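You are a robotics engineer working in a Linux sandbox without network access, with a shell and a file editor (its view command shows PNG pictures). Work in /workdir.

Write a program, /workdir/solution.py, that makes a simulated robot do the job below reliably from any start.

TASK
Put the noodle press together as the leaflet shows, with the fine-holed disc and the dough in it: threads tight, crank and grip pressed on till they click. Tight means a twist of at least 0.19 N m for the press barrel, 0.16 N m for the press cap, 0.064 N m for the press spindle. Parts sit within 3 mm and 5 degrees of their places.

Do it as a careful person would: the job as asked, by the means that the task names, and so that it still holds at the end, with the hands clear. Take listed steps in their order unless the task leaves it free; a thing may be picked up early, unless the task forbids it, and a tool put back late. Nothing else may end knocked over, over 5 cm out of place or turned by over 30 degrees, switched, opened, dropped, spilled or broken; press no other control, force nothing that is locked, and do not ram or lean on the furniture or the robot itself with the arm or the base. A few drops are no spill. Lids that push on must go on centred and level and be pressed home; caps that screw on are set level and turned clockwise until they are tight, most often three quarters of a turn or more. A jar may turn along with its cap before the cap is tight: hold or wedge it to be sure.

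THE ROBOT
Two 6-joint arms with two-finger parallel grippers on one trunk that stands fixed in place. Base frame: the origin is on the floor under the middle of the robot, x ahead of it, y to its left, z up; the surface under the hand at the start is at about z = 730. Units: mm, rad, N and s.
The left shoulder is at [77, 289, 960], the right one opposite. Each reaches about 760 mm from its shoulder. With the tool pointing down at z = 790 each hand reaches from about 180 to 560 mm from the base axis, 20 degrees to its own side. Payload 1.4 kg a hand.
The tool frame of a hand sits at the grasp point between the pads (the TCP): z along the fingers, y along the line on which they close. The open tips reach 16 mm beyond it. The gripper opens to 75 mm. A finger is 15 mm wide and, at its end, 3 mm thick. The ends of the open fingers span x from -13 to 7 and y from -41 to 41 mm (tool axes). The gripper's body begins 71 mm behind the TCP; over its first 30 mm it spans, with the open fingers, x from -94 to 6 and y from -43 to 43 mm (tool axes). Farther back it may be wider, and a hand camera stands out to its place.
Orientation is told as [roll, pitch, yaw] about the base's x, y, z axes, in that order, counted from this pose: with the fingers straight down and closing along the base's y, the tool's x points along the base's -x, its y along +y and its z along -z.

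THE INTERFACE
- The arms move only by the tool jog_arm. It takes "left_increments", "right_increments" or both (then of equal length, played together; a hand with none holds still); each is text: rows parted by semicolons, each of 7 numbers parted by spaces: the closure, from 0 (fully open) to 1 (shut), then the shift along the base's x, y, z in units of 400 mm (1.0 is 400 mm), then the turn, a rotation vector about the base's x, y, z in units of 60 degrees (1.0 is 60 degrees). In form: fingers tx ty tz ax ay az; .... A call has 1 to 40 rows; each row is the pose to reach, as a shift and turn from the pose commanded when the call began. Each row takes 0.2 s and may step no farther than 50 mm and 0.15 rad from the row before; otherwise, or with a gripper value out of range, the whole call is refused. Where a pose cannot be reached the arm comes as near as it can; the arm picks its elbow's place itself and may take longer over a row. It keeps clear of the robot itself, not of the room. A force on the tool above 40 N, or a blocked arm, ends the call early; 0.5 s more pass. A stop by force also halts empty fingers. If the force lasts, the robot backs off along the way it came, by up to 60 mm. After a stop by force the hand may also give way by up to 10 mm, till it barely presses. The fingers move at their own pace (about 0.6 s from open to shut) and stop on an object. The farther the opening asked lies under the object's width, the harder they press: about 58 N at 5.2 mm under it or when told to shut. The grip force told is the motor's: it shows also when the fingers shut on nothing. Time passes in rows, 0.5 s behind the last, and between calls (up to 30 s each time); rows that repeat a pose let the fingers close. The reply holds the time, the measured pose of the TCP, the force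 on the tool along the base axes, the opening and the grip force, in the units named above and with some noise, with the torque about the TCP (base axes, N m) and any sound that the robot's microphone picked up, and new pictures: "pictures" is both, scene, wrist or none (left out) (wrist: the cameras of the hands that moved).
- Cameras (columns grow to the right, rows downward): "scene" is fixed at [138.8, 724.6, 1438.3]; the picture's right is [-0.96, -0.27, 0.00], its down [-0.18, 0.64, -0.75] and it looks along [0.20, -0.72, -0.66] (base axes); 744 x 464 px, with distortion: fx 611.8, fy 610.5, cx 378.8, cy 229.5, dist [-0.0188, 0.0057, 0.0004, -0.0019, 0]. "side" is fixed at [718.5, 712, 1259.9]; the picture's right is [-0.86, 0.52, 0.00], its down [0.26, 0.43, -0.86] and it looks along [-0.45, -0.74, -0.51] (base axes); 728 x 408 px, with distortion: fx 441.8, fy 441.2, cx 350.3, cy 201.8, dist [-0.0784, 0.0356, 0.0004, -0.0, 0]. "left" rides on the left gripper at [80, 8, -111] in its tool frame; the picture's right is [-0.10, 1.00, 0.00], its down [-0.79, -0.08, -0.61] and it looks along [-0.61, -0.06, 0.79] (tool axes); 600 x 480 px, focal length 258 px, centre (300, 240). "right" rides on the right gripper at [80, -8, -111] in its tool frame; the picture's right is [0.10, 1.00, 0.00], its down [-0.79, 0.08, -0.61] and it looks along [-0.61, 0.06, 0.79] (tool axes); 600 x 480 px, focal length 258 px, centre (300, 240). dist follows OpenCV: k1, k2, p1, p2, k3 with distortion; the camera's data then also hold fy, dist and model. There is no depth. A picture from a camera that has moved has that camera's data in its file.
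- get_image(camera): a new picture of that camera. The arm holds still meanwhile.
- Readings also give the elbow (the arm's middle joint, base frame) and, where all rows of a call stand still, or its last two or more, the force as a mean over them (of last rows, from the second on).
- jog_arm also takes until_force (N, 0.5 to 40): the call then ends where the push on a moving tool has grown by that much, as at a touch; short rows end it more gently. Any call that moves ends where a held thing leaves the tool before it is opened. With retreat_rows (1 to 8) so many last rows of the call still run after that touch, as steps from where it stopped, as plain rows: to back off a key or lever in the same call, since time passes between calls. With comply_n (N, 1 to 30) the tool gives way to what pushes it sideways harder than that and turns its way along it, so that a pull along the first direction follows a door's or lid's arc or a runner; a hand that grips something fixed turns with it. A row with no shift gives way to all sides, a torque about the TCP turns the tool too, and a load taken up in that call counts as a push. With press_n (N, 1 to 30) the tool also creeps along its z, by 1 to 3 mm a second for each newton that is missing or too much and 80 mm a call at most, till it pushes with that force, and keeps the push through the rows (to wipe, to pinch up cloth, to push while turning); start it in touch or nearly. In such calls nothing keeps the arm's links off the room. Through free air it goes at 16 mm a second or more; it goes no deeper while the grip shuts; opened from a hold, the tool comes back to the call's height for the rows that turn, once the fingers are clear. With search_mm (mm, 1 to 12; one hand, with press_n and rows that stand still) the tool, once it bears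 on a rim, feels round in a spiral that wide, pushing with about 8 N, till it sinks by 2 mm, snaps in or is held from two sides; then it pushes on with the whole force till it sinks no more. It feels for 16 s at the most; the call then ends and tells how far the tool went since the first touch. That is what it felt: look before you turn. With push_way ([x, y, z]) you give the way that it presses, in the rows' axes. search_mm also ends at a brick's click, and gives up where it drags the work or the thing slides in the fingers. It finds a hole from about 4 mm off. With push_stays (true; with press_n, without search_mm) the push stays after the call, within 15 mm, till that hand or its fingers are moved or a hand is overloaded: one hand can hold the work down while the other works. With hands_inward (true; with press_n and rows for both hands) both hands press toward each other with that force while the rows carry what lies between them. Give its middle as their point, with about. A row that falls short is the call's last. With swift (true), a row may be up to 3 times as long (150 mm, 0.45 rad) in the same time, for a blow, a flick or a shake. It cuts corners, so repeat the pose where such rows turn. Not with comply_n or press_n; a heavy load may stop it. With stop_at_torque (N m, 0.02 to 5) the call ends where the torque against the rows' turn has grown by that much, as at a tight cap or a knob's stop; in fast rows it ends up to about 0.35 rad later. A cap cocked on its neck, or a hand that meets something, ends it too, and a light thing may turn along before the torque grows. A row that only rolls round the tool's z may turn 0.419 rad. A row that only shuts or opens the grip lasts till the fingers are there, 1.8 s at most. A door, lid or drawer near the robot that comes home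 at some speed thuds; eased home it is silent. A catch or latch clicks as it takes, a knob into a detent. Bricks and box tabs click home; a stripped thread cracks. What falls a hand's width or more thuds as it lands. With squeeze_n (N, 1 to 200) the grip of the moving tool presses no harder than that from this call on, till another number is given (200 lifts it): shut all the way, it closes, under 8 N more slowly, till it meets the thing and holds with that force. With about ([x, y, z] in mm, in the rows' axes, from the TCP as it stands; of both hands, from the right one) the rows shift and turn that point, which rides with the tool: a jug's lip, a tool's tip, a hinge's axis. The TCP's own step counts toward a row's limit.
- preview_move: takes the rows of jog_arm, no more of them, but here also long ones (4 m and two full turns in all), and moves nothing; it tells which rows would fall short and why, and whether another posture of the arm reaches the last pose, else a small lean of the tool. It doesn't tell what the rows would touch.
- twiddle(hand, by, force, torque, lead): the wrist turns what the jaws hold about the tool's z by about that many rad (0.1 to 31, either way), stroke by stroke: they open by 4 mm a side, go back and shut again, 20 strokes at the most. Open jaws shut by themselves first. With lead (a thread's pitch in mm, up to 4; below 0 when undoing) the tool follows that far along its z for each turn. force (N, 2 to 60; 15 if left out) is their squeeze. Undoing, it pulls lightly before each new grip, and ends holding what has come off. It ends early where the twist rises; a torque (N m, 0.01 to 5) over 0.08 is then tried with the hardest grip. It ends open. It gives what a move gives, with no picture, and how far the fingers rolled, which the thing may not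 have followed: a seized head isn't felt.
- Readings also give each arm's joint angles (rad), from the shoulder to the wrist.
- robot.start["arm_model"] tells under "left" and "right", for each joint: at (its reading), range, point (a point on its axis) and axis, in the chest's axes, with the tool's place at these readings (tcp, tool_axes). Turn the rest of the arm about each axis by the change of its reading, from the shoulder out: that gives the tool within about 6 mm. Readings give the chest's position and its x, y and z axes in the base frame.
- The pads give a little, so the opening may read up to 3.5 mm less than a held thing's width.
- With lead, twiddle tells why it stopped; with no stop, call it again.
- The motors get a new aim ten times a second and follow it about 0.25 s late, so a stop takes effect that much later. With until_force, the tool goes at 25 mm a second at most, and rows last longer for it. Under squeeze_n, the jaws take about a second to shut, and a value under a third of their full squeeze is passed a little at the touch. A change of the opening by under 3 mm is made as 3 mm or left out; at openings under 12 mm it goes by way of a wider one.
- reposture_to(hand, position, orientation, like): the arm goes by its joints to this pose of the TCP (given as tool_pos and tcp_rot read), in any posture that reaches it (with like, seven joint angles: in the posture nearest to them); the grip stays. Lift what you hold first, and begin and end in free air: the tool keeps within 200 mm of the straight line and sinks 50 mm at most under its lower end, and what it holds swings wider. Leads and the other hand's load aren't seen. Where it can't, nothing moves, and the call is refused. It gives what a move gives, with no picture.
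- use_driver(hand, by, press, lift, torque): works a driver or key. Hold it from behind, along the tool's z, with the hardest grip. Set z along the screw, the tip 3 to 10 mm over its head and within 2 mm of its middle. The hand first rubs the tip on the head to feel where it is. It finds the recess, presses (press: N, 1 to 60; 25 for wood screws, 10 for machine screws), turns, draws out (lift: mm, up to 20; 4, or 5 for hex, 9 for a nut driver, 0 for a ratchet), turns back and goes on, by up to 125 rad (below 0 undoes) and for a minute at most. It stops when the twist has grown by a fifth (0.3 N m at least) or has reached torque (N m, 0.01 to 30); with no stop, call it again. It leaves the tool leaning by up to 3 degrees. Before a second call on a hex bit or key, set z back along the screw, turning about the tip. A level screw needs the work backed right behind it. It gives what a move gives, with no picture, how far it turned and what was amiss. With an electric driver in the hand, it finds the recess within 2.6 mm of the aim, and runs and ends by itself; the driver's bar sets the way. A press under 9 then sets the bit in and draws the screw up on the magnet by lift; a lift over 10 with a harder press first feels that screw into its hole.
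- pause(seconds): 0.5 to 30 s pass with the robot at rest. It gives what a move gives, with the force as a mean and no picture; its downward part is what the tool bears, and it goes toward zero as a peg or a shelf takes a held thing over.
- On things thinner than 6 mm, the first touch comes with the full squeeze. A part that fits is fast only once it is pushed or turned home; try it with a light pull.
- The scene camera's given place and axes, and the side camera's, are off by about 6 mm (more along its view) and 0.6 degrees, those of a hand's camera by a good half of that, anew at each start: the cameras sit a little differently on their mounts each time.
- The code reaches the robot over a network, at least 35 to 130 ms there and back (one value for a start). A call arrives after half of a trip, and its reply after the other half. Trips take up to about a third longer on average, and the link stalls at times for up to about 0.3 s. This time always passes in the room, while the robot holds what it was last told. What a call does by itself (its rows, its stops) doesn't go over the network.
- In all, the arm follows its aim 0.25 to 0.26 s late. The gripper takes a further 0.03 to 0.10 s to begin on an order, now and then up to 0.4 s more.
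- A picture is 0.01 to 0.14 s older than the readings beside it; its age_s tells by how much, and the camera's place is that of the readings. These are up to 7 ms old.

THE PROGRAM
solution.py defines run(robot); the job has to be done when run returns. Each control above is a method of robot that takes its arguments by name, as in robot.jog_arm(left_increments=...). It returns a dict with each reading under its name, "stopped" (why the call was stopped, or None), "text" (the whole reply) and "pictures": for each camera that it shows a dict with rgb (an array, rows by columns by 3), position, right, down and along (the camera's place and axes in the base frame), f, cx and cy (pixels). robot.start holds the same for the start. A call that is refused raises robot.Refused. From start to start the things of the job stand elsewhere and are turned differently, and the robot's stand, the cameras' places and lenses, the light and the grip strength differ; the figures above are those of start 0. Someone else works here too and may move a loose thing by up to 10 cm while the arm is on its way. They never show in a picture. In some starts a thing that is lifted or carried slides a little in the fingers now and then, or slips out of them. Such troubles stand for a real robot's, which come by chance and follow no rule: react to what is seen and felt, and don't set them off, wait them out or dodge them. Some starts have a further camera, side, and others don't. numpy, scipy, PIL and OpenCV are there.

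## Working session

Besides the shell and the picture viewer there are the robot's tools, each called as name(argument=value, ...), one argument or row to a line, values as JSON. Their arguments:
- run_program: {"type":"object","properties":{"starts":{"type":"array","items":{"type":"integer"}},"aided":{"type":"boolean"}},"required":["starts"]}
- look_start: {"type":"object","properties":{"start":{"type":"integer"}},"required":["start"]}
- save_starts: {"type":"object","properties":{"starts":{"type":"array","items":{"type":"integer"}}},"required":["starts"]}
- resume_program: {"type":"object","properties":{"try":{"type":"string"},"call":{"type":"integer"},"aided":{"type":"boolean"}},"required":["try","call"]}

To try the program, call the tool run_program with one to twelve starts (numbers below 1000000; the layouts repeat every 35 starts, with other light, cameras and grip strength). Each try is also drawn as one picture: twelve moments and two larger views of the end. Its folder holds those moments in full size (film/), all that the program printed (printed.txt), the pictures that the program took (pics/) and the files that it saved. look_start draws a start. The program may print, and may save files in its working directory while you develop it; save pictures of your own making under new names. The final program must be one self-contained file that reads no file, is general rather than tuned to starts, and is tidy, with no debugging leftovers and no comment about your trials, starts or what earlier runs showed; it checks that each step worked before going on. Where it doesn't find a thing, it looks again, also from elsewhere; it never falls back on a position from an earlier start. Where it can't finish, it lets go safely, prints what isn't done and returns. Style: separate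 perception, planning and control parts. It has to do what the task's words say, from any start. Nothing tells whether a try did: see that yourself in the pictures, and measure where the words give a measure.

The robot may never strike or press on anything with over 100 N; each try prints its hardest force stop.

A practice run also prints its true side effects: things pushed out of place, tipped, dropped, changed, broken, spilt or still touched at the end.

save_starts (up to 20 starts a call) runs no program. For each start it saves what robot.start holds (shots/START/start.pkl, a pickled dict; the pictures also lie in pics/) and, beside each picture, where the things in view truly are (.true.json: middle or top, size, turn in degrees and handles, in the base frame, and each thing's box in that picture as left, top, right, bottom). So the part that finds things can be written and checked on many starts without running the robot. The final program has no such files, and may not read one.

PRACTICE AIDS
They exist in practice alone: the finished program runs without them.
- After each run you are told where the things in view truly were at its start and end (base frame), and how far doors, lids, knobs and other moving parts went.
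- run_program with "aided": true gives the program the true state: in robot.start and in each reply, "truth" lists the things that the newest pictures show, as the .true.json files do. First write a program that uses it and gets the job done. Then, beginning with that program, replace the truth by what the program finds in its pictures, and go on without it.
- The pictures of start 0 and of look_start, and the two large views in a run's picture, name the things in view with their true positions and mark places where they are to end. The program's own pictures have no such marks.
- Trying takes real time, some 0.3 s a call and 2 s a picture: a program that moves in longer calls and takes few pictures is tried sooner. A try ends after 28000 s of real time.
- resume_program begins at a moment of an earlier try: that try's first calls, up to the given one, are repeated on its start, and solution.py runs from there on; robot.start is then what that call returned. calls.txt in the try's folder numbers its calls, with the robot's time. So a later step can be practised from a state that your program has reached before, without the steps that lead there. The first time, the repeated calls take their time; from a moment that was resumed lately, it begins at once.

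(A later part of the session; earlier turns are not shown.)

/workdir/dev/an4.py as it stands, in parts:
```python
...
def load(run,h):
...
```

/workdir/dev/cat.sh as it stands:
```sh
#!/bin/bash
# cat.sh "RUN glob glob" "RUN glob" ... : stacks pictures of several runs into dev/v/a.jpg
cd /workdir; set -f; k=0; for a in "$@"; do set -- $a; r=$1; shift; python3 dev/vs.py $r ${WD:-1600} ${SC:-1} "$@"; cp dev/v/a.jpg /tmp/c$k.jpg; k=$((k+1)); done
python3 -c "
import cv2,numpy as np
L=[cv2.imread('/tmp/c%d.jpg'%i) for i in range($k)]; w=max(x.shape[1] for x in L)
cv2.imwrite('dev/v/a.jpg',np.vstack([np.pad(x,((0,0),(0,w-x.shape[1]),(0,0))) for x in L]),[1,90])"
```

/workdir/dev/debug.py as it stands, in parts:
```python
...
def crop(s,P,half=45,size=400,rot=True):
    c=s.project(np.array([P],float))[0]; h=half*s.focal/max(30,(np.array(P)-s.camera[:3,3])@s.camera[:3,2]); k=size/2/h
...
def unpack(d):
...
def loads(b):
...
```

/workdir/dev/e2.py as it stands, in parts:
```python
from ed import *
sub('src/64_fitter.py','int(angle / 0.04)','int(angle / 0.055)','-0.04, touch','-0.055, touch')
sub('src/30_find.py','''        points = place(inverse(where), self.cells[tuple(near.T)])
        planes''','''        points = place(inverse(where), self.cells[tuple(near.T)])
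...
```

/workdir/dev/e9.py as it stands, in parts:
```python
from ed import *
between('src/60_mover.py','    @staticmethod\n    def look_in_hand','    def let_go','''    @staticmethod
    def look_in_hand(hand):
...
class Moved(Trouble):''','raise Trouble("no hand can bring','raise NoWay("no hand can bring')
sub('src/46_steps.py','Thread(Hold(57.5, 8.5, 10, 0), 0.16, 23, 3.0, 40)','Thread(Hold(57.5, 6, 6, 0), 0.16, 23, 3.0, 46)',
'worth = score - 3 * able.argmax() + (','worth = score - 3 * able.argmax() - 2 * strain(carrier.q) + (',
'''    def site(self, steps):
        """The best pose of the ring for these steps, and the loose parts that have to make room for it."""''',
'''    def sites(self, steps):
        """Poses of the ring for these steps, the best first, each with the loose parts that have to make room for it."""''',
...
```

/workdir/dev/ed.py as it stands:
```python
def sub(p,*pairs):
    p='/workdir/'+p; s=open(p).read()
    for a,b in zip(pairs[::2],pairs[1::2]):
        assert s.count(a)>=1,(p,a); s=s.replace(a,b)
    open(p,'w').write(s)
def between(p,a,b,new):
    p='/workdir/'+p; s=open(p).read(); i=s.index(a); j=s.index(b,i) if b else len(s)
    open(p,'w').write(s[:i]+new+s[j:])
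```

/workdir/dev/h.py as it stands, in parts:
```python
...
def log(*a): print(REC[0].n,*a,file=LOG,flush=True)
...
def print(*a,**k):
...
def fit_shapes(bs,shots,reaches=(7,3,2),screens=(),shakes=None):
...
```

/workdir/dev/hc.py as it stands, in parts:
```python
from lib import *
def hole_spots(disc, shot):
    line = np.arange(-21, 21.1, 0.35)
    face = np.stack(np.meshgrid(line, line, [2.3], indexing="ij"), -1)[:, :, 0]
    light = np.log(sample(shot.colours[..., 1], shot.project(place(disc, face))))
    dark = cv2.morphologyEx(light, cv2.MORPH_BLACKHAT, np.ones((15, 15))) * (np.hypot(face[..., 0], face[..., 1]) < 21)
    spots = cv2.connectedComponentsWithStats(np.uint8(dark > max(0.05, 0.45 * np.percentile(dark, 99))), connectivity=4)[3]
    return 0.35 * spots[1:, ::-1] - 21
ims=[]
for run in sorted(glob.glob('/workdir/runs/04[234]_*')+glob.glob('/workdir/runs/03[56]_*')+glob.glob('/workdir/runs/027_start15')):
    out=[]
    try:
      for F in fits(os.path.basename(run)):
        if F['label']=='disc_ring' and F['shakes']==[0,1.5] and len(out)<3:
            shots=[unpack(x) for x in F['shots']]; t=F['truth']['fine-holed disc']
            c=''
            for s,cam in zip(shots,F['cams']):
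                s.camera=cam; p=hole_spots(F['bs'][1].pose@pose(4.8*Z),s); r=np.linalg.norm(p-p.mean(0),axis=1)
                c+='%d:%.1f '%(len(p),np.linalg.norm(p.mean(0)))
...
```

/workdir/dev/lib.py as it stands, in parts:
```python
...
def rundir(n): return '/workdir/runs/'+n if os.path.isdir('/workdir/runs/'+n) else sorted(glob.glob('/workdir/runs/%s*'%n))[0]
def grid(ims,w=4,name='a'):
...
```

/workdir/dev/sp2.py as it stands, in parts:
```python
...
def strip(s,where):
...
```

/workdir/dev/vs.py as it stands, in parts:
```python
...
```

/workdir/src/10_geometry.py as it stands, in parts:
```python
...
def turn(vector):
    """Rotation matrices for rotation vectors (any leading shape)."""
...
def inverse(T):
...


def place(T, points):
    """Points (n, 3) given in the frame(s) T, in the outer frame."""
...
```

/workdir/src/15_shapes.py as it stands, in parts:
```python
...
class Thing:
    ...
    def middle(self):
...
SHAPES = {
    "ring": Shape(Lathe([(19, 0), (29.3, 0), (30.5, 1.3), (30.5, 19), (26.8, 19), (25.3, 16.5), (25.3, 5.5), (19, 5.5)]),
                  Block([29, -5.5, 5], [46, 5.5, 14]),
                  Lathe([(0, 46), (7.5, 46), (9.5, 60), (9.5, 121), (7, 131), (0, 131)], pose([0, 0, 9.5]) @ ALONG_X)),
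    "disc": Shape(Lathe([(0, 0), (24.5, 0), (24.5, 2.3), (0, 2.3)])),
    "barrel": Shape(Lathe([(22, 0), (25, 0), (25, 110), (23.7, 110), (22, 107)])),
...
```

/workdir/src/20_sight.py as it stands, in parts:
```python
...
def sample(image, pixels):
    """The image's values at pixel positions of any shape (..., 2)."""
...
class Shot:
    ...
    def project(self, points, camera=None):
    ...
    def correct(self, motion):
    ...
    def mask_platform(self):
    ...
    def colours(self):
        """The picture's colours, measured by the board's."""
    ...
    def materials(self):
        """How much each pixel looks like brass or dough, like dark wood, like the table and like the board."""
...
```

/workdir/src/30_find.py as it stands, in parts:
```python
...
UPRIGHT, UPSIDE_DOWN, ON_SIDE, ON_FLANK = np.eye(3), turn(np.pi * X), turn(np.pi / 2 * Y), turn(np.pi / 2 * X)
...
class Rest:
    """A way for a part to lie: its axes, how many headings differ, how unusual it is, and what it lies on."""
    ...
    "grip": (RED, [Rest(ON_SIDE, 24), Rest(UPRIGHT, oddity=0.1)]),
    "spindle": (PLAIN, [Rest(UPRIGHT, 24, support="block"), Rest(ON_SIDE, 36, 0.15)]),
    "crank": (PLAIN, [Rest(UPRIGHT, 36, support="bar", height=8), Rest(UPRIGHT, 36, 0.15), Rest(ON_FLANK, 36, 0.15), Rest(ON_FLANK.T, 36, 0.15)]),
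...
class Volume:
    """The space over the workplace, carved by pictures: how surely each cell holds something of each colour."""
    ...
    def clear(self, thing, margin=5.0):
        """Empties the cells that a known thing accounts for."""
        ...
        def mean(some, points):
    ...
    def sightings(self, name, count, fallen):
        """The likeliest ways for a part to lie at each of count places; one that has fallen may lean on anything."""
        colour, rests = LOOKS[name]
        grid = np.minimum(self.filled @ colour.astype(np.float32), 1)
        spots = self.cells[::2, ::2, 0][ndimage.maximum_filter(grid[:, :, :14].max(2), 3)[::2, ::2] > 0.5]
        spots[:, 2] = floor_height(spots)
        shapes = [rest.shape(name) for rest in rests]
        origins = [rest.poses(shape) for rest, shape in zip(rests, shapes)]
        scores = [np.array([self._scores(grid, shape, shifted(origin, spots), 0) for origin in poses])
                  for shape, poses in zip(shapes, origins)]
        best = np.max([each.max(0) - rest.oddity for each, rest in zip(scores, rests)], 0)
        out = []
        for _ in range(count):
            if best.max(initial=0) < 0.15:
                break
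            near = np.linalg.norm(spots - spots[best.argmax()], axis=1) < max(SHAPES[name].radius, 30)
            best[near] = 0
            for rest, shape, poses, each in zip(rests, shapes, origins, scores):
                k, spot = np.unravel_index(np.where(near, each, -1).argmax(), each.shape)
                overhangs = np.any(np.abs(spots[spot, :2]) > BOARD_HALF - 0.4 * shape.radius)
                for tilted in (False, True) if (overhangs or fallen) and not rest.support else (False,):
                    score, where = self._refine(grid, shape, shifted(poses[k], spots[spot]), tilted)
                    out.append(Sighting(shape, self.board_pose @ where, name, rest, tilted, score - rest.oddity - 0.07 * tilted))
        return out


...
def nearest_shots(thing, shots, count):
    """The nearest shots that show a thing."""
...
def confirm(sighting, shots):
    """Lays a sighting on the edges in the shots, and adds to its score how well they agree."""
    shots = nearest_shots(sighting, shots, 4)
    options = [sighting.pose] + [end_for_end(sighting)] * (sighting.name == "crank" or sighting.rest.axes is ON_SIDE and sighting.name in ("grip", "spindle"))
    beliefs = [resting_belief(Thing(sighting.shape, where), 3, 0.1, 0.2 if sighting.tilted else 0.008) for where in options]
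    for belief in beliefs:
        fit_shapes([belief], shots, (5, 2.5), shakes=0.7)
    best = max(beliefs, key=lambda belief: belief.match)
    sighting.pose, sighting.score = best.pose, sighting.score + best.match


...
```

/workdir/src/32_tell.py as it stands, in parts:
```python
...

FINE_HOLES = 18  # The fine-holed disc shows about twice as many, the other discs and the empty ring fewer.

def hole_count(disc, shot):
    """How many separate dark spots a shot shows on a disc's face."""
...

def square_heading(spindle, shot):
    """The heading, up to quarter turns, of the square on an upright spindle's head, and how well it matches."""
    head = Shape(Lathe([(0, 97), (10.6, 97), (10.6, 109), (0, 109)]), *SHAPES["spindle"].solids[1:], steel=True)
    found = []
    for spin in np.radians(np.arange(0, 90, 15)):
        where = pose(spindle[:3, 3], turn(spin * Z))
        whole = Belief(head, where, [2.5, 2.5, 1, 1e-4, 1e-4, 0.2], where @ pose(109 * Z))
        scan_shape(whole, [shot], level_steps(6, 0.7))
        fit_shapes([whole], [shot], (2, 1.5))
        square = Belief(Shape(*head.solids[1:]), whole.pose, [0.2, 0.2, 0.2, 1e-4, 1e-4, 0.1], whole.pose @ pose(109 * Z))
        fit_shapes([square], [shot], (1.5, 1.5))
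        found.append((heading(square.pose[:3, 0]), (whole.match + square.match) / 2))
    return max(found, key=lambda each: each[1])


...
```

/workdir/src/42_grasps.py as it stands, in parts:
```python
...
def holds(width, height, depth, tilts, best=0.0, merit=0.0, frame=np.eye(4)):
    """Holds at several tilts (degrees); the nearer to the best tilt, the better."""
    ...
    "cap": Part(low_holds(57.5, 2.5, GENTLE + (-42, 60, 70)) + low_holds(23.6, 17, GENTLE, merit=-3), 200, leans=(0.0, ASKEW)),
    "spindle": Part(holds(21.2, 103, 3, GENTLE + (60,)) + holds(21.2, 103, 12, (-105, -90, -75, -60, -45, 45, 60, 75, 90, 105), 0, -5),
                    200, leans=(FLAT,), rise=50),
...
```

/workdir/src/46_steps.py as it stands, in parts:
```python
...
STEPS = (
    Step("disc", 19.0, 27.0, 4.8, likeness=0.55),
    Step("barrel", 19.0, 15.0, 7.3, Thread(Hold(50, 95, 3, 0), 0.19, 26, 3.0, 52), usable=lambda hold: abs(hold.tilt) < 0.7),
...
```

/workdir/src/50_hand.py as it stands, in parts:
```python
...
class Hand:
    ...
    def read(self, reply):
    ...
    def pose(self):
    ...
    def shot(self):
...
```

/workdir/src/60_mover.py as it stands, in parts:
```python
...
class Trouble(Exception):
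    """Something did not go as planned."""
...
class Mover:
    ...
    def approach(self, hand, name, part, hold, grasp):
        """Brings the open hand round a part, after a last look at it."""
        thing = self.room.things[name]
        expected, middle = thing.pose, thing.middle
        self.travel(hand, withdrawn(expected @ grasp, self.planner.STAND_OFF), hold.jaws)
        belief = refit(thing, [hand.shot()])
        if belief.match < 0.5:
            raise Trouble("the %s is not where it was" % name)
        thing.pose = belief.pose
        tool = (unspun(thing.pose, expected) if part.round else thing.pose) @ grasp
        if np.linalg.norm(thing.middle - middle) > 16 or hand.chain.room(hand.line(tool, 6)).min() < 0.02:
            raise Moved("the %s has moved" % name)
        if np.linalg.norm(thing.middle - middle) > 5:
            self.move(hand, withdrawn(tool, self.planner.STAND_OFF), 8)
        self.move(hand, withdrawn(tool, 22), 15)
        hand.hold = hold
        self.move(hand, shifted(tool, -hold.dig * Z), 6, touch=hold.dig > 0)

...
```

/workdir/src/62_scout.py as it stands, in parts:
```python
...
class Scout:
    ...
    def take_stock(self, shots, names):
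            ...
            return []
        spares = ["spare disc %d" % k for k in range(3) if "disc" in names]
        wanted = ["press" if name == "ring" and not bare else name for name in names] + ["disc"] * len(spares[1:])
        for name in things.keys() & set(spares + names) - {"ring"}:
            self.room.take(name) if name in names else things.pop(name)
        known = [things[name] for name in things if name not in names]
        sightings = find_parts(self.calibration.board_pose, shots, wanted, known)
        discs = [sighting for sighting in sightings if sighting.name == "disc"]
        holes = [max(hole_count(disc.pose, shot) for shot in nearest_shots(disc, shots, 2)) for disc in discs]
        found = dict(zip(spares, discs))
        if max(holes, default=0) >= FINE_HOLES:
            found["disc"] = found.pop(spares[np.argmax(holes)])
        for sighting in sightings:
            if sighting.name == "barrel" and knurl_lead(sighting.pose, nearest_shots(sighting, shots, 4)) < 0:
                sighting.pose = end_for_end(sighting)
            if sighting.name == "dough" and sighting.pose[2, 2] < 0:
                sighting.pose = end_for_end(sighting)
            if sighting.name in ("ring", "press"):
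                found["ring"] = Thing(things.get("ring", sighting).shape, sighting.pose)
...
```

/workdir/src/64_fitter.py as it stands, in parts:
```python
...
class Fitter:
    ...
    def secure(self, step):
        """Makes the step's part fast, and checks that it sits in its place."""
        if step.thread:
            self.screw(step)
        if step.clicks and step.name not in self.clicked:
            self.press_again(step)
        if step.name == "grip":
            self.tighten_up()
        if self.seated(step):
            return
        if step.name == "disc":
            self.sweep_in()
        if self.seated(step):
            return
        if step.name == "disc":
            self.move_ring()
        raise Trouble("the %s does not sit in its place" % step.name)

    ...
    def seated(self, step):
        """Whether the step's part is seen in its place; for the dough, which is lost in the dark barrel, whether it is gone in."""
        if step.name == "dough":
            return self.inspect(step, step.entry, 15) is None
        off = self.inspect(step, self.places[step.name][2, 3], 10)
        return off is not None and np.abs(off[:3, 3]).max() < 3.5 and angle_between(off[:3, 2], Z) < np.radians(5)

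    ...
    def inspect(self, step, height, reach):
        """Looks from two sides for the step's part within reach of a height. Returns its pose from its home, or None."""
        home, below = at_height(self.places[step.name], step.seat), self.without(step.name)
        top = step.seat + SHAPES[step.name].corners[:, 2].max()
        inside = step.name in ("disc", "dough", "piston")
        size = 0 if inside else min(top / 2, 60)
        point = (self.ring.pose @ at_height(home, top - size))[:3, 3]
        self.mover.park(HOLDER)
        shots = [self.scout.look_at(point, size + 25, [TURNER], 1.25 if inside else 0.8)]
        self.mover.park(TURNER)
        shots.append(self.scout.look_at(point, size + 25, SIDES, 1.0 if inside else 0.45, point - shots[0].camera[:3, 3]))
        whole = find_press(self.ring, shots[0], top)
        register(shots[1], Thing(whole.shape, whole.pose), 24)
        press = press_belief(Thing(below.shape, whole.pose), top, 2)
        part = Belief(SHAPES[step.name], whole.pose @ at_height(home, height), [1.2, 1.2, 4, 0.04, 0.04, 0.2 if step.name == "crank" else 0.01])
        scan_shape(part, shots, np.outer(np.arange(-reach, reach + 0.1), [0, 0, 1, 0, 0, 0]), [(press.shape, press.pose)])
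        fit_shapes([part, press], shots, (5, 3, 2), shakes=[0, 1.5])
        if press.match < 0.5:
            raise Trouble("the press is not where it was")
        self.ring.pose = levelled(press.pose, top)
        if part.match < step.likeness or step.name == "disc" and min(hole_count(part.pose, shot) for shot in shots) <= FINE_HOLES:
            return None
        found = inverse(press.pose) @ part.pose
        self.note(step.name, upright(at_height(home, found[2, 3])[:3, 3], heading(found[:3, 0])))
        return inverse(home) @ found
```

```bash
cd /workdir/dev; cat > /tmp/e.py <<'EOF'
from ed import *
between('src/32_tell.py','FINE_HOLES','def square_heading','''def hole_spots(disc, shot):
    """Where (n, 2) a shot shows separate dark spots on a disc's face."""
    line = np.arange(-21, 21.1, 0.35)
    face = np.stack(np.meshgrid(line, line, [2.3]), -1)[:, :, 0]
    light = np.log(sample(shot.colours[..., 1], shot.project(place(disc, face))))
    dark = cv2.morphologyEx(light, cv2.MORPH_BLACKHAT, np.ones((15, 15))) * (np.hypot(face[..., 0], face[..., 1]) < 21)
    return 0.35 * cv2.connectedComponentsWithStats(np.uint8(dark > max(0.05, 0.45 * np.percentile(dark, 99))), connectivity=4)[3][1:] - 21


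def shows_fine_holes(disc, shot):
    """Whether a shot shows the pattern of 37 fine holes just where a disc's pose has it."""
    spots = hole_spots(disc, shot)
    spots = spots[np.linalg.norm(spots, axis=1) < 19]
    return len(spots) > 28 and np.linalg.norm(spots.mean(0)) < 2.5


''')
sub('src/62_scout.py','>= FINE_HOLES:','>= 18:','hole_count(disc.pose, shot)','len(hole_spots(disc.pose, shot))')
sub('src/46_steps.py','4.8, likeness=0.55)','4.8)')
sub('src/64_fitter.py','''        if part.match < step.likeness or step.name == "disc" and min(hole_count(part.pose, shot) for shot in shots) <= FINE_HOLES:
''','''        if step.name == "disc":
            shots[1].correct(cameras[1] @ inverse(shots[1].camera))
            return np.eye(4) if all(shows_fine_holes(press.pose @ home, shot) for shot in shots) else None
        if part.match < step.likeness:
''','        fit_shapes([part, press], shots,','        cameras = fit_shapes([part, press], shots,',
'self.inspect(step, self.places[step.name][2, 3], 10)','self.inspect(step, step.seat, 10)')
EOF
PYTHONPATH=. python3 /tmp/e.py; grep -n "def correct" -A6 ../src/20_sight.py; grep -n "def materials" -A22 ../src/20_sight.py; grep -n "probes" -A16 ../src/15_shapes.py | head -40; ls ../runs/044*/stock*
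```

```text
66:    def correct(self, motion):
67-        self.tool, self.camera = motion @ self.tool, motion @ self.camera
68-
69-    def local_rays(self, pixels):
70-        return unit(np.concatenate([(pixels - self.centre) / self.focal, np.ones(pixels.shape[:-1] + (1,))], -1))
71-
72-    def on_plane(self, pixels, height):
128:    def materials(self):
129-        """How much each pixel looks like brass or dough, like dark wood, like the table and like the board."""
130-        warmth, yellowness, _ = self.tones()
131-        yellow = ramp(warmth, 0.3, 0.55) * ramp(yellowness, -0.025, 0.015)
132-        red = ramp(yellowness, -0.10, -0.15)
133-        board = ramp(warmth, 0.2, 0.08) * ramp(yellowness, -0.04, -0.02) * (self.rgb.min(2) < 245)
134-        return np.dstack([yellow, red, ramp(warmth, 0.45, 0.65) * (1 - yellow) * (1 - red), board]).astype(np.float32)
135-
136-    def slopes(self):
137-        """The slopes of warmth and of light, each along the columns and the rows."""
138-        image = cv2.GaussianBlur(self.colours, (0, 0), 1.1)
139-        light = image.mean(2)
140-        return np.dstack([cv2.Sobel(channel, cv2.CV_32F, *way) / (8 * light + 2)
141-                          for channel in (image[..., 0] - image[..., 2], light) for way in ((1, 0), (0, 1))])
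142-
143-    def find_border(self):
144-        """Finds points where the blue board borders on the wooden table, with outward normals."""
145-        warmth, yellowness, brightness = self.tones()
146-        blue = cv2.morphologyEx(((warmth < 0.3) & (brightness > -1.0)).astype(np.uint8), cv2.MORPH_OPEN, np.ones((3, 3)))
147-        outlines = [c[::4, 0] for c in cv2.findContours(blue, cv2.RETR_LIST, cv2.CHAIN_APPROX_NONE)[0] if len(c) > 60]
148-        if not outlines:
149-            return
150-        pixels = np.vstack(outlines).astype(float)
128:    def probes(self):
129-        """Points spread through the shape, and points in a shell round it."""
130-        stride = max(2.5, self.radius / 12)
131-        cells = np.stack(np.meshgrid(*[np.arange(a - 12, b + 12, stride) for a, b in zip(self.corners.min(0), self.corners.max(0))]), -1).reshape(-1, 3)
132-        cells += np.random.default_rng(0).uniform(0, stride, cells.shape)
133-        distance, planes = self.distance(cells), ConvexHull(self.corners).equations
134-        inner, shell = cells[distance < 0], cells[(distance > 3) & (distance < 9) & ((cells @ planes[:, :3].T + planes[:, 3]).max(1) > 3)]
135-        return inner[::len(inner) // 200 + 1], shell[::len(shell) // 200 + 1]
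136-
137-    def blocks(self, starts, ways, lengths):
138-        """Which of the rays pass through the shape within their lengths."""
139-        hit = np.zeros(len(starts), bool)
140-        middle = np.sum((self.middle - starts) * ways, 1)
141-        along = np.maximum(0, middle - self.radius)
142-        last = np.minimum(lengths, middle + self.radius)
143-        live = np.flatnonzero(along < last)
144-        while len(live):
../runs/044_start15/stock559.pkl
../runs/044_start15/stock625.pkl
../runs/044_start15/stock677.pkl
../runs/044_start15/stock743.pkl
../runs/044_start15/stock807.pkl
../runs/044_start18/stock505.pkl
../runs/044_start18/stock569.pkl
../runs/044_start18/stock633.pkl
../runs/044_start18/stock697.pkl
../runs/044_start18/stock90.pkl
../runs/044_start20/stock326.pkl
../runs/044_start20/stock607.pkl
../runs/044_start25/stock605.pkl
../runs/044_start26/stock492.pkl
../runs/044_start26/stock560.pkl
../runs/044_start26/stock628.pkl
../runs/044_start26/stock696.pkl
../runs/044_start26/stock763.pkl
../runs/044_start28/stock198.pkl
../runs/044_start28/stock300.pkl
../runs/044_start28/stock408.pkl
../runs/044_start28/stock516.pkl
../runs/044_start28/stock617.pkl
../runs/044_start29/stock370.pkl
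../runs/044_start29/stock541.pkl
../runs/044_start30/stock577.pkl
../runs/044_start30/stock619.pkl
../runs/044_start30/stock661.pkl
../runs/044_start30/stock703.pkl
../runs/044_start30/stock743.pkl
../runs/044_start33/stock427.pkl
../runs/044_start34/stock437.pkl
../runs/044_start34/stock484.pkl
```

```bash
cd /workdir/dev; cat > st.py <<'EOF'
from lib import *
def stock(run,n=0):
    f=sorted(glob.glob(rundir(run)+'/stock*.pkl'),key=lambda p:int(p.split('stock')[-1][:-4]))[n]
    shots,names,things,board,truth=loads(open(f,'rb').read()); shots=[unpack(x) for x in shots]
    for s in shots: s.mask_platform()
    return shots,names,things,board,truth
def last_truth(run,n,name):
    L=pickle.load(open(rundir(run)+'/log.pkl','rb')); return [t for e in L[:n] for t in e.get('truth') or [] if t['name']==name][-1]
if __name__=='__main__':
    ims=[]
    for run,n in (('044_start15',0),('044_start26',0),('044_start18',0),('044_start34',0)):
        shots,names,things,board,truth=stock(run,n); c=np.array(truth['press spindle']['centre'],float)
        for s in nearest_shots(Thing(SHAPES['spindle'],pose(c-60*Z)),shots,2):
            im,M=crop(s,c,80,300); ims.append(im); m=s.materials(); y,r,t,b=np.moveaxis(m,-1,0)
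            ims.append(cv2.warpAffine(np.uint8(255*np.dstack([b,y,np.maximum(r,t)])),M,(300,300)))
    grid(ims)
EOF
OMP_NUM_THREADS=1 python3 st.py
```

```text
(no output)
```

View /workdir/dev/v/a.jpg

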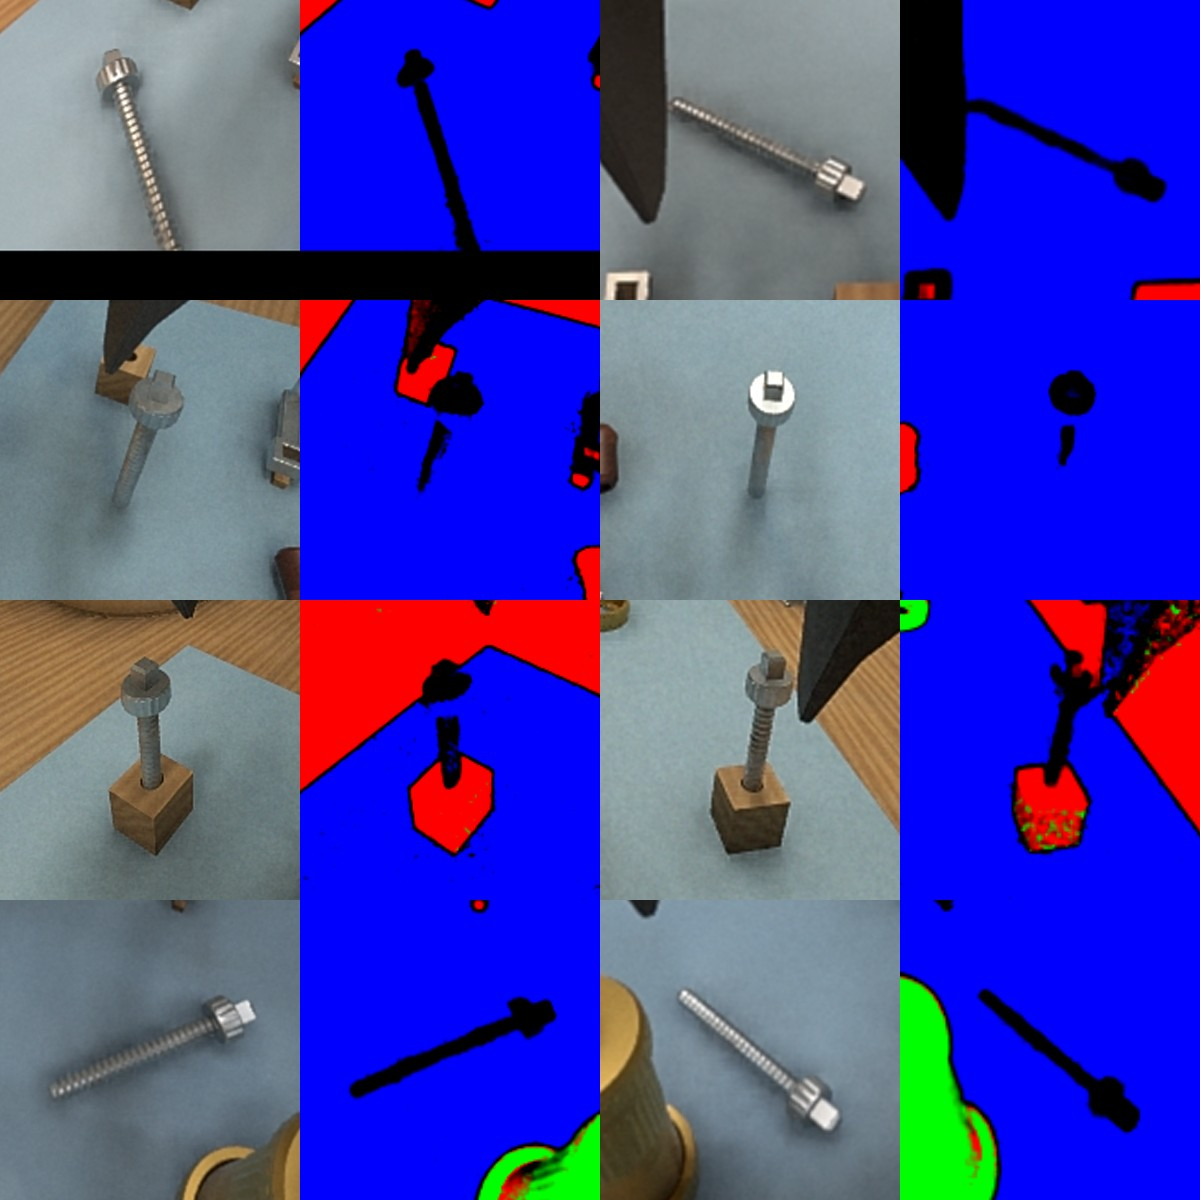

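```bash
cd /workdir/dev; cat > st2.py <<'EOF'
from st import *
import functools
CASES=[('044_start15',0),('044_start15',1),('044_start15',2),('044_start15',3),('044_start26',0),('044_start26',1),('044_start29',1),('044_start33',0),('044_start34',0),('044_start34',1)]
def case(run,n):
    shots,names,things,board,truth=stock(run,n); t=truth['press spindle']; b=truth['blue parts board']['centre']
    c=place(board,(np.array(t['centre'])-[b[0],b[1],742.])[None])[0]
    known=[v for k,v in things.items() if k!='spindle']
    return shots,known,board,t,c
if __name__=='__main__':
  for run,n in CASES:
    shots,known,board,t,c=case(run,n); V=Volume(board,shots)
    for k in known: V.clear(k)
    print(run,n,c.round(),t['yaw'],t['tilt'],len(shots))
    for s in V.sightings('spindle',3,True):
        a=s.score; confirm(s,shots)
        if np.linalg.norm((s.middle-c)[:2])<50 or s.score>0.7: print('    ',s.middle.round(),'axis',s.pose[:3,2].round(2),'vol %.2f match %.2f'%(a,s.score-a),s.tilted,s.rest.support)
EOF
OMP_NUM_THREADS=1 python3 st2.py
```

```text
044_start15 0 [ 470. -307.  751.] -121.0 86 20
     [ 519. -407.  800.] axis [-0.  0.  1.] vol 0.68 match 0.49 False block
044_start15 1 [ 470. -307.  751.] -121.0 86 20
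     [ 502. -321.  800.] axis [-0.  0.  1.] vol 0.10 match 0.13 False block
     [ 469. -306.  752.] axis [ 0.85 -0.52  0.  ] vol 0.27 match 0.47 False None
     [ 469. -306.  750.] axis [ 0.85 -0.52  0.12] vol 0.27 match 0.55 True None
044_start15 2 [ 489. -268.  751.] 62.0 86 20
044_start15 3 [ 489. -268.  751.] 62.0 86 20
044_start26 0 [ 436. -214.  801.] -87.0 0 20
     [ 466. -308.  799.] axis [-0.  0.  1.] vol 0.65 match 0.46 False block
044_start26 1 [ 436. -214.  801.] -87.0 0 20
044_start29 1 [ 424. -390.  751.] -53.0 86 20
     [ 546. -426.  802.] axis [ 0. -0.  1.] vol 0.62 match 0.22 False block
     [ 424. -399.  802.] axis [ 0. -0.  1.] vol 0.10 match 0.16 False block
     [ 426. -391.  752.] axis [-0.84 -0.53  0.  ] vol 0.26 match 0.54 False None
     [ 424. -391.  750.] axis [-0.82 -0.56  0.12] vol 0.25 match 0.64 True None
044_start33 0 [ 398. -333.  751.] -103.0 86 20
     [ 458. -408.  801.] axis [-0. -0.  1.] vol 0.69 match 0.49 False block
     [ 364. -324.  801.] axis [0. 0. 1.] vol 0.11 match 0.17 False block
     [ 398. -334.  753.] axis [-0.95  0.3   0.01] vol 0.24 match 0.58 False None
     [ 398. -332.  751.] axis [-0.96  0.27  0.07] vol 0.24 match 0.58 True None
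044_start34 0 [ 342. -190.  751.] -58.0 86 20
     [ 455. -316.  799.] axis [ 0.01 -0.    1.  ] vol 0.67 match 0.45 False block
     [ 316. -213.  801.] axis [0. 0. 1.] vol 0.11 match 0.13 False block
     [ 345. -189.  753.] axis [-0.76 -0.65  0.  ] vol 0.34 match 0.47 False None
     [ 343. -189.  750.] axis [-0.76 -0.65  0.06] vol 0.34 match 0.47 True None
044_start34 1 [ 342. -190.  751.] -58.0 86 20
     [ 311. -205.  801.] axis [ 0. -0.  1.] vol 0.12 match 0.16 False block
     [ 345. -187.  751.] axis [-0.74 -0.67 -0.  ] vol 0.35 match 0.42 False None
     [ 343. -188.  748.] axis [-0.75 -0.66  0.08] vol 0.33 match 0.52 True None
```

```bash
cd /workdir; awk '$1>=625 && $1<=632' runs/044_start15/log.txt | cut -c1-220 | grep -v stock; awk '$1>=437 && $1<=495' runs/044_start34/log.txt | cut -c1-220 | grep -v "stock\|push"; dev/cat.sh "044_start15 v62[6-9]*" "044_start34 v4[3-4]*spindle* v48[5-9]*" "044_start33 v4[2-3]*spindle.jpg" 
```

```text
625 plan spindle [('right', 75, 103, 12, [333, -236, 873], 1)]
627    fit spindle [-2.5 -0.9 -0.3] [-0.8 -1.8 -0.7] m 0.53 s 0.99
627    fit spindle [-2.5 -0.9 -0.2] [-0.8 -1.7 -0.6] m 0.53 s 0.99
630 PRINT Trouble with the spindle: the jaws closed to 0 mm on the spindle.
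631   push -0 left pos [239.3 398.7 982.1] F [-1.9 -0.5  0.4] T [-0.04 -0.04  0.02] w 74.9 gf 0.1 []
632   push -0 right pos [ 508.2 -333.3  779.9] F [-0.3  0.3 -1.3] T [-0.05 -0.05  0.  ] w 0.0 gf 43.8 []
437 plan spindle [('right', -90, 103, 12, [256, -284, 753], 0), ('right', 45, 103, 12, [290, -131, 873], 1)]
439    fit spindle [0.4 0.1 0. ] [-0.   0.  -2.5] m 0.48 s 1.00
439    fit spindle [0.3 0.1 0.1] [-0.   0.  -2.5] m 0.48 s 1.00
439 PRINT Trouble with the spindle: the spindle is not where it was.
484 plan spindle [('right', -60, 103, 12, [290, -132, 873], 1)]
486    fit spindle [ 3.5  2.2 -0.1] [ 0.3 -0.5 -0.7] m 0.64 s 1.00
486    fit spindle [3.2 1.8 0.2] [ 0.3 -0.4 -0.6] m 0.64 s 1.00
491    fit spindle [ 0.8 -0.  -2.4] [-0.3  0.3 -0.4] m 0.60 s 1.00
491    fit spindle [ 0.5 -0.  -2. ] [-0.3  0.3 -0.4] m 0.59 s 1.00
491    fit spindle [ 1.9 -0.2 -4.1] [-0.4  0.5 -0.5] m 0.60 s 1.00
491 picked right pos [ 312.5 -221.   811.6] F [ 0.8  0.4 -2.9] T [-0.01 -0.01  0.03] w 20.6 gf 57.8 [] spindle [346, -187, 799] y-58 t86 [781, 817]
```

View /workdir/dev/v/a.jpg

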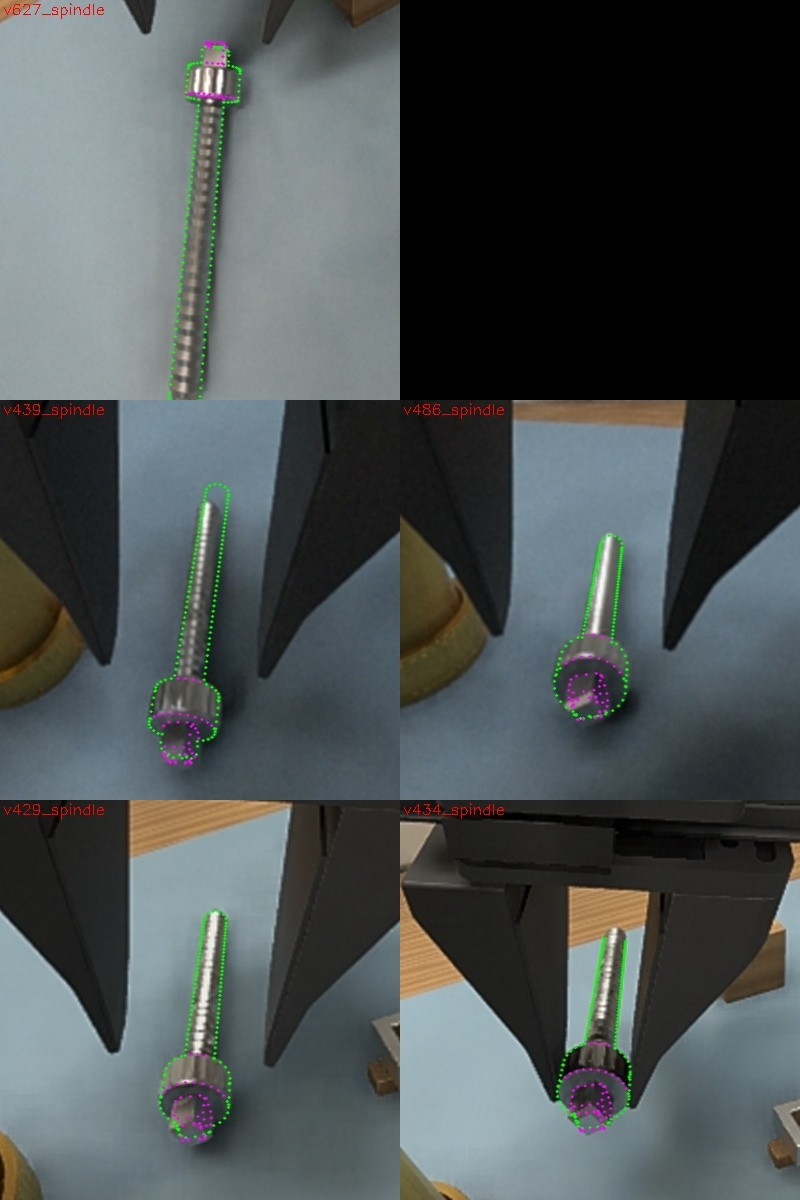

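```bash
cd /workdir/dev; cat > /tmp/e.py <<'EOF'
from ed import *
sub('src/30_find.py','''[Rest(UPRIGHT, 24, support="block"), Rest(ON_SIDE, 36, 0.15)]''','''[Rest(UPRIGHT, 24, support="block"), Rest(turn(-0.058 * Y) @ ON_SIDE, 48), Rest(UPRIGHT)]''',
'''sighting.rest.axes is ON_SIDE and sighting.name in ("grip", "spindle"))''','''sighting.rest.axes is ON_SIDE and sighting.name == "grip")''',
'grid[:, :, :14].max(2)','grid.max(2)')
sub('src/42_grasps.py','holds(21.2, 103, 12, (-105','holds(21.2, 103, 9, (-105')
EOF
PYTHONPATH=. python3 /tmp/e.py; python3 - <<'EOF'
s=open('st2.py').read()
s=s.replace("known=[v for k,v in things.items() if k!='spindle']","known=[v for k,v in things.items() if k!='spindle']+[v.support for k,v in things.items() if k=='spindle' and v.support]")
s=s.replace("s.tilted,s.rest.support","s.tilted,s.rest.support,'%.0f s'%(time.time()-t0)").replace("    print(run,n,","    t0=time.time(); print(run,n,")
open('st2.py','w').write(s)
EOF
OMP_NUM_THREADS=1 python3 st2.py
```

```text
044_start15 0 [ 470. -307.  751.] -121.0 86 20
     [ 499. -327.  801.] axis [-0.  0.  1.] vol 0.07 match 0.11 False block 1 s
     [ 469. -306.  748.] axis [ 0.84 -0.55  0.06] vol 0.29 match 0.56 False None 1 s
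     [ 470. -306.  747.] axis [ 0.84 -0.53  0.13] vol 0.28 match 0.55 True None 1 s
     [ 506. -330.  803.] axis [ 0. -0.  1.] vol 0.05 match 0.17 False None 1 s
     [ 511. -328.  805.] axis [0.12 0.03 0.99] vol -0.01 match 0.16 True None 1 s
     [ 499. -327.  801.] axis [-0.  0.  1.] vol 0.07 match 0.11 False block 1 s
044_start15 1 [ 470. -307.  751.] -121.0 86 20
     [ 502. -321.  800.] axis [-0.  0.  1.] vol 0.10 match 0.13 False block 1 s
     [ 469. -308.  748.] axis [ 0.84 -0.54  0.06] vol 0.39 match 0.59 False None 1 s
     [ 470. -307.  750.] axis [ 0.84 -0.53  0.1 ] vol 0.41 match 0.54 True None 1 s
     [ 507. -328.  801.] axis [-0. -0.  1.] vol 0.06 match 0.18 False None 1 s
     [ 493. -329.  806.] axis [-0.24 -0.04  0.97] vol 0.02 match 0.14 True None 1 s
044_start15 2 [ 489. -268.  751.] 62.0 86 20
     [ 527. -288.  802.] axis [0. 0. 1.] vol 0.06 match 0.10 False block 1 s
     [ 488. -268.  747.] axis [ 0.95 -0.31  0.06] vol 0.22 match 0.56 False None 1 s
     [ 488. -267.  748.] axis [ 0.94 -0.31  0.12] vol 0.20 match 0.54 True None 1 s
     [ 528. -282.  801.] axis [ 0. -0.  1.] vol 0.05 match 0.16 False None 1 s
     [ 519. -287.  803.] axis [-0.2  -0.12  0.97] vol -0.00 match 0.18 True None 1 s
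044_start15 3 [ 489. -268.  751.] 62.0 86 20
     [ 522. -284.  802.] axis [ 0. -0.  1.] vol 0.09 match 0.11 False block 1 s
     [ 488. -266.  750.] axis [ 0.94 -0.34  0.06] vol 0.34 match 0.50 False None 1 s
     [ 489. -266.  749.] axis [ 0.93 -0.35  0.08] vol 0.31 match 0.50 True None 1 s
     [ 536. -283.  802.] axis [0. 0. 1.] vol 0.06 match 0.17 False None 1 s
     [ 516. -272.  806.] axis [-0.25  0.2   0.95] vol 0.01 match 0.21 True None 1 s
044_start26 0 [ 436. -214.  801.] -87.0 0 20
     [ 438. -213.  801.] axis [0. 0. 1.] vol 0.10 match 0.43 False block 1 s
     [ 432. -237.  751.] axis [-0.48  0.88  0.06] vol 0.01 match 0.09 False None 1 s
     [ 440. -252.  757.] axis [-0.48  0.86 -0.18] vol -0.05 match 0.14 True None 1 s
     [ 437. -213.  801.] axis [ 0. -0.  1.] vol 0.32 match 0.76 False None 1 s
     [ 438. -212.  800.] axis [ 0.   -0.01  1.  ] vol 0.27 match 0.75 True None 1 s
044_start26 1 [ 436. -214.  801.] -87.0 0 20
     [ 438. -214.  800.] axis [0. 0. 1.] vol 0.08 match 0.44 False block 1 s
     [ 447. -250.  753.] axis [ 0.43 -0.9   0.06] vol 0.08 match 0.24 False None 1 s
     [ 437. -245.  758.] axis [ 0.56 -0.82  0.12] vol 0.01 match 0.16 True None 1 s
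     [ 437. -214.  800.] axis [ 0. -0.  1.] vol 0.28 match 0.76 False None 1 s
     [ 438. -213.  799.] axis [ 0.   -0.01  1.  ] vol 0.22 match 0.80 True None 1 s
044_start29 1 [ 424. -390.  751.] -53.0 86 20
     [ 424. -399.  801.] axis [ 0. -0.  1.] vol 0.10 match 0.16 False block 1 s
     [ 425. -391.  750.] axis [-0.83 -0.56  0.07] vol 0.38 match 0.62 False None 1 s
     [ 424. -391.  750.] axis [-0.82 -0.56  0.13] vol 0.41 match 0.64 True None 1 s
     [ 431. -400.  801.] axis [0. 0. 1.] vol 0.04 match 0.22 False None 1 s
     [ 430. -381.  789.] axis [-0.17  0.71  0.69] vol -0.01 match 0.24 True None 1 s
     [ 424. -399.  801.] axis [ 0. -0.  1.] vol 0.10 match 0.16 False block 1 s
     [ 425. -391.  750.] axis [-0.83 -0.56  0.07] vol 0.38 match 0.62 False None 2 s
     [ 424. -391.  750.] axis [-0.82 -0.56  0.11] vol 0.40 match 0.65 True None 2 s
     [ 390. -418.  802.] axis [-0.  0.  1.] vol 0.06 match 0.20 False None 2 s
044_start33 0 [ 398. -333.  751.] -103.0 86 20
     [ 364. -324.  801.] axis [0. 0. 1.] vol 0.11 match 0.17 False block 1 s
     [ 398. -333.  752.] axis [-0.96  0.28  0.06] vol 0.38 match 0.60 False None 1 s
     [ 398. -333.  753.] axis [-0.96  0.28  0.07] vol 0.39 match 0.61 True None 1 s
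     [ 356. -322.  801.] axis [-0.  0.  1.] vol 0.07 match 0.26 False None 1 s
     [ 356. -314.  801.] axis [-0.03  0.12  0.99] vol 0.02 match 0.29 True None 1 s
     [ 364. -324.  801.] axis [0. 0. 1.] vol 0.11 match 0.17 False block 1 s
     [ 398. -332.  751.] axis [-0.96  0.27  0.06] vol 0.38 match 0.59 False None 1 s
     [ 398. -332.  751.] axis [-0.96  0.27  0.08] vol 0.38 match 0.60 True None 1 s
     [ 356. -321.  801.] axis [0. 0. 1.] vol 0.07 match 0.26 False None 1 s
     [ 362. -332.  800.] axis [ 0.11 -0.21  0.97] vol 0.06 match 0.32 True None 1 s
044_start34 0 [ 342. -190.  751.] -58.0 86 20
     [ 317. -213.  802.] axis [0. 0. 1.] vol 0.11 match 0.12 False block 1 s
     [ 345. -189.  751.] axis [-0.76 -0.64  0.05] vol 0.52 match 0.46 False None 1 s
     [ 345. -189.  749.] axis [-0.77 -0.63  0.13] vol 0.49 match 0.46 True None 1 s
     [ 312. -216.  801.] axis [ 0. -0.  1.] vol 0.07 match 0.17 False None 1 s
     [ 306. -217.  805.] axis [-0.12 -0.06  0.99] vol 0.00 match 0.17 True None 1 s
044_start34 1 [ 342. -190.  751.] -58.0 86 20
     [ 311. -205.  801.] axis [ 0. -0.  1.] vol 0.12 match 0.16 False block 1 s
     [ 344. -188.  748.] axis [-0.75 -0.66  0.06] vol 0.53 match 0.48 False None 1 s
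     [ 344. -188.  747.] axis [-0.74 -0.66  0.09] vol 0.51 match 0.48 True None 1 s
     [ 312. -214.  801.] axis [ 0. -0.  1.] vol 0.07 match 0.22 False None 1 s
     [ 311. -205.  801.] axis [-0. -0.  1.] vol 0.12 match 0.16 False block 1 s
     [ 344. -188.  748.] axis [-0.75 -0.66  0.06] vol 0.53 match 0.48 False None 1 s
     [ 344. -188.  748.] axis [-0.74 -0.66  0.09] vol 0.50 match 0.48 True None 1 s
     [ 311. -214.  801.] axis [-0. -0.  1.] vol 0.07 match 0.22 False None 1 s
```

```bash
cd /workdir/dev; cat > /tmp/e.py <<'EOF'
from ed import *
sub('src/60_mover.py','''        if belief.match < 0.5:
            raise Trouble("the %s is not where it was" % name)''','''        if belief.match < (0.4 if SHAPES[name].steel else 0.5):
            raise Trouble("the %s is not where it was" % name)''')
EOF
PYTHONPATH=. python3 /tmp/e.py; grep -n "steel" ../src/*.py | cut -c1-170; cat > nm.py <<'EOF'
# near misses in runs: per step the align looks, failed enters, inspect offsets, lowest matches
import sys,glob,re,collections,numpy as np
low=collections.defaultdict(list)
for run in sorted(sum([glob.glob('/workdir/runs/%s_start*'%a) for a in sys.argv[1:]],[])):
    step='';out=collections.OrderedDict(); offs=0
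    for l in open(run+'/log.txt'):
        m=re.search(r'MARK (\w+?)(_\w+)? ',l)
        if m and not m.group(2) and m.group(1)!='tighten': step=m.group(1)
        o=out.setdefault(step,dict(off=0,no=0,none=0,sw=0,insp=''))
        o['off']+=' off [' in l; o['no']+='enter False' in l; o['none']+='off None' in l; o['sw']+='swing' in l
        m=re.search(r'inspect \w+ (None|\(array\(\[(.*?)\]\), array\(\[(.*?)\]\))',l)
        if m and step not in('dough','disc'): o['insp']+='N' if m.group(1)=='None' else '%.1f/%.1f '%(np.abs(eval(m.group(2))).max(),np.hypot(*eval(m.group(3))[:2]))
    print(run[-11:].replace('start',''),' | '.join('%s o%d%s%s%s %s'%(k[:2],v['off'],' NO%d'%v['no'] if v['no'] else '',' NONE%d'%v['none'] if v['none'] else '',' s%d'%v['sw'] if v['sw'] else '',v['insp'].strip()) for k,v in out.items() if k))
EOF
python3 nm.py 044 042
```

```text
../src/15_shapes.py:9:    steel = False
../src/15_shapes.py:67:    steel = False
../src/15_shapes.py:94:    def __init__(self, *solids, holes=(), steel=False):
../src/15_shapes.py:97:            solid.steel |= steel
../src/15_shapes.py:152:        """Edges in sight from eye: points, their normals across the view, whether on the outline, and whether of steel.
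../src/15_shapes.py:156:        points, tangents, steel = [], [], []
../src/15_shapes.py:161:            steel += [solid.steel] * len(p)
../src/15_shapes.py:171:        return points, normals, covered[0] != covered[1], np.array(steel)[seen]
../src/15_shapes.py:201:                     Block([-4.5, -4.5, 109], [4.5, 4.5, 117]), Block([-3.4, -3.4, 118.6], [3.4, 3.4, 119]), steel=True),
../src/15_shapes.py:207:                   holes=[Block([-4.9, -4.9, -0.01], [4.9, 4.9, 10.51])], steel=True),
../src/25_fit.py:28:def edge_contrast(hue, shade, outline, steel):
../src/25_fit.py:30:    return np.where(outline, np.hypot(np.where((hue < 0) | steel, hue, 0.3 * hue), 0.5 * shade), np.hypot(0.5 * hue, shade))
../src/25_fit.py:41:        points, normals, outline, steel = belief.shape.edges(eye, pitch)
../src/25_fit.py:52:        self.points, self.pixels, self.across, self.outline, self.steel = (a[keep] for a in (points, pixels, across, outline, steel))
../src/25_fit.py:63:                                 np.gradient(light, 0.5, axis=1) / scale, self.outline[:, None], self.steel[:, None])
../src/25_fit.py:94:        use = np.flatnonzero((trace.outline | trace.steel) & ~trace.on_finger)
../src/25_fit.py:96:        outline, steel = trace.outline[use], trace.steel[use]
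../src/25_fit.py:99:        contrast = edge_contrast(*np.einsum("npkd,pd->knp", slopes, trace.across[use]), outline, steel) ** 2
../src/25_fit.py:101:        bordering = outline * np.sum((inner - outer) * np.where(steel[:, None], -0.5, [0.5, 0.5, 0, -0.5]), -1)
../src/32_tell.py:23:    head = Shape(Lathe([(0, 97), (10.6, 97), (10.6, 109), (0, 109)]), *SHAPES["spindle"].solids[1:], steel=True)
../src/60_mover.py:96:        if belief.match < (0.4 if SHAPES[name].steel else 0.5):
42_350 di o3  | ba o5 s9 0.4/0.1 | do o4  | pi o3 0.5/0.9 | ca o62 NO16 
42_351 di o5  | ba o4 s25 0.4/0.4 | do o4  | pi o4 0.4/0.6 | ca o4 s17 0.2/0.2 | sp o4 s12 0.3/0.4 | cr o4 0.4/1.0 | gr o7 NO1 s2 2.4/0.8
42_355 di o4  | ba o4 s14 0.6/0.4 | do o4  | pi o5 0.3/1.6 | ca o3 7.8/0.2 8.2/0.3 8.3/0.1
42_356 di o6  | ba o5 s15 0.5/0.2 | do o4  | pi o4 0.5/0.4 | ca o3 s9 0.4/0.2 | sp o4 s14 0.4/0.1 | cr o4 0.7/0.9 | gr o4 s1 1.4/0.2
42_357 di o2  | ba o4 s24 0.7/0.5 | do o6  | pi o3 0.6/0.9 | ca o5 s30 0.8/0.3 | sp o14 NO1 
42_362 di o8  | ba o3 s15 0.4/0.1 | do o4  | pi o9 0.4/0.7 | ca o5 s12 0.4/0.1 | sp o4 s12 0.3/0.2 | cr o3 0.4/0.7 | gr o4 s1 2.0/0.4
42_366 di o3  | ba o0 
42_367 di o5  | ba o5 s7 0.5/0.2 | do o4  | pi o6 0.4/0.8 | ca o4 s15 0.6/0.2 | sp o5 s11 0.2/0.1 | cr o3 0.6/0.4 | gr o4 s2 2.0/0.5
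42_373 di o6  | ba o4 s19 0.4/0.5 | do o6  | pi o5 0.7/1.3 | ca o5 s11 0.2/0.0 | sp o5 s12 0.5/0.3 | cr o5 0.5/0.6 | gr o4 s2 1.7/0.2
42_381 di o3  | ba o4 s18 0.3/0.3 | do o3  | pi o3 0.6/0.7 | ca o4 s15 0.4/0.2 | sp o4 s10 0.3/0.4 | cr o4 0.6/0.5 | gr o4 s2 1.9/0.5
044_15 di o5  | ba o4 s41 0.2/0.3 | do o4  | pi o4 0.6/1.2 | ca o3 s16 0.3/0.2 | sp o0 NNN
044_18 di o4  | ba o4 s17 0.5/0.2 | do o6  | pi o4 0.4/0.5 | ca o4 s14 0.6/0.2 | sp o0 NNN
044_20 di o2  | ba o4 s16 0.6/0.2 | do o4  | pi o4 0.6/0.8 | ca o6 s15 0.7/0.3 | sp o4 s10 0.5/0.5 | cr o4 0.7/1.0 | gr o4 s2 2.4/0.2
044_25 di o5  | ba o4 s12 0.3/0.2 | do o4  | pi o4 0.6/1.0 | ca o4 s15 0.5/0.2 | sp o5 s26 0.4/0.1 | cr o4 0.6/0.6 | gr o4 s1 1.8/0.3
044_26 di o3  | ba o3 s26 0.4/0.2 | do o3  | pi o4 0.6/1.0 | ca o3 s19 0.2/0.2 | sp o0 NNNN
044_28 di o3 
044_29 di o4  | ba o4 s19 1.2/0.3 | do o6  | pi o4 1.1/1.2 | ca o4 s15 0.7/0.5 | sp o15 NO1 s12 0.2/0.0 | cr o4 1.5/1.4 | gr o4 s1 2.8/0.0
044_30 di o3  | ba o8 s19 0.3/0.4 | do o5  | pi o4 0.8/0.9 | ca o4 s14 0.2/0.2 | sp o4 s12 0.5/0.4 | cr o0 
044_33 di o2  | ba o5 s16 0.6/0.1 | do o5  | pi o3 0.5/0.9 | ca o4 s12 0.6/0.5 | sp o4 s14 0.1/0.1 | cr o4 0.6/0.5 | gr o6 s2 2.5/0.2
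044_34 di o2  | ba o3 s15 0.7/0.5 | do o4  | pi o8 0.4/0.7 | ca o4 s13 0.9/0.4 | sp o4 s11 0.6/0.3 | cr o5 1.3/0.4 | gr o4 s2 3.5/0.4
```

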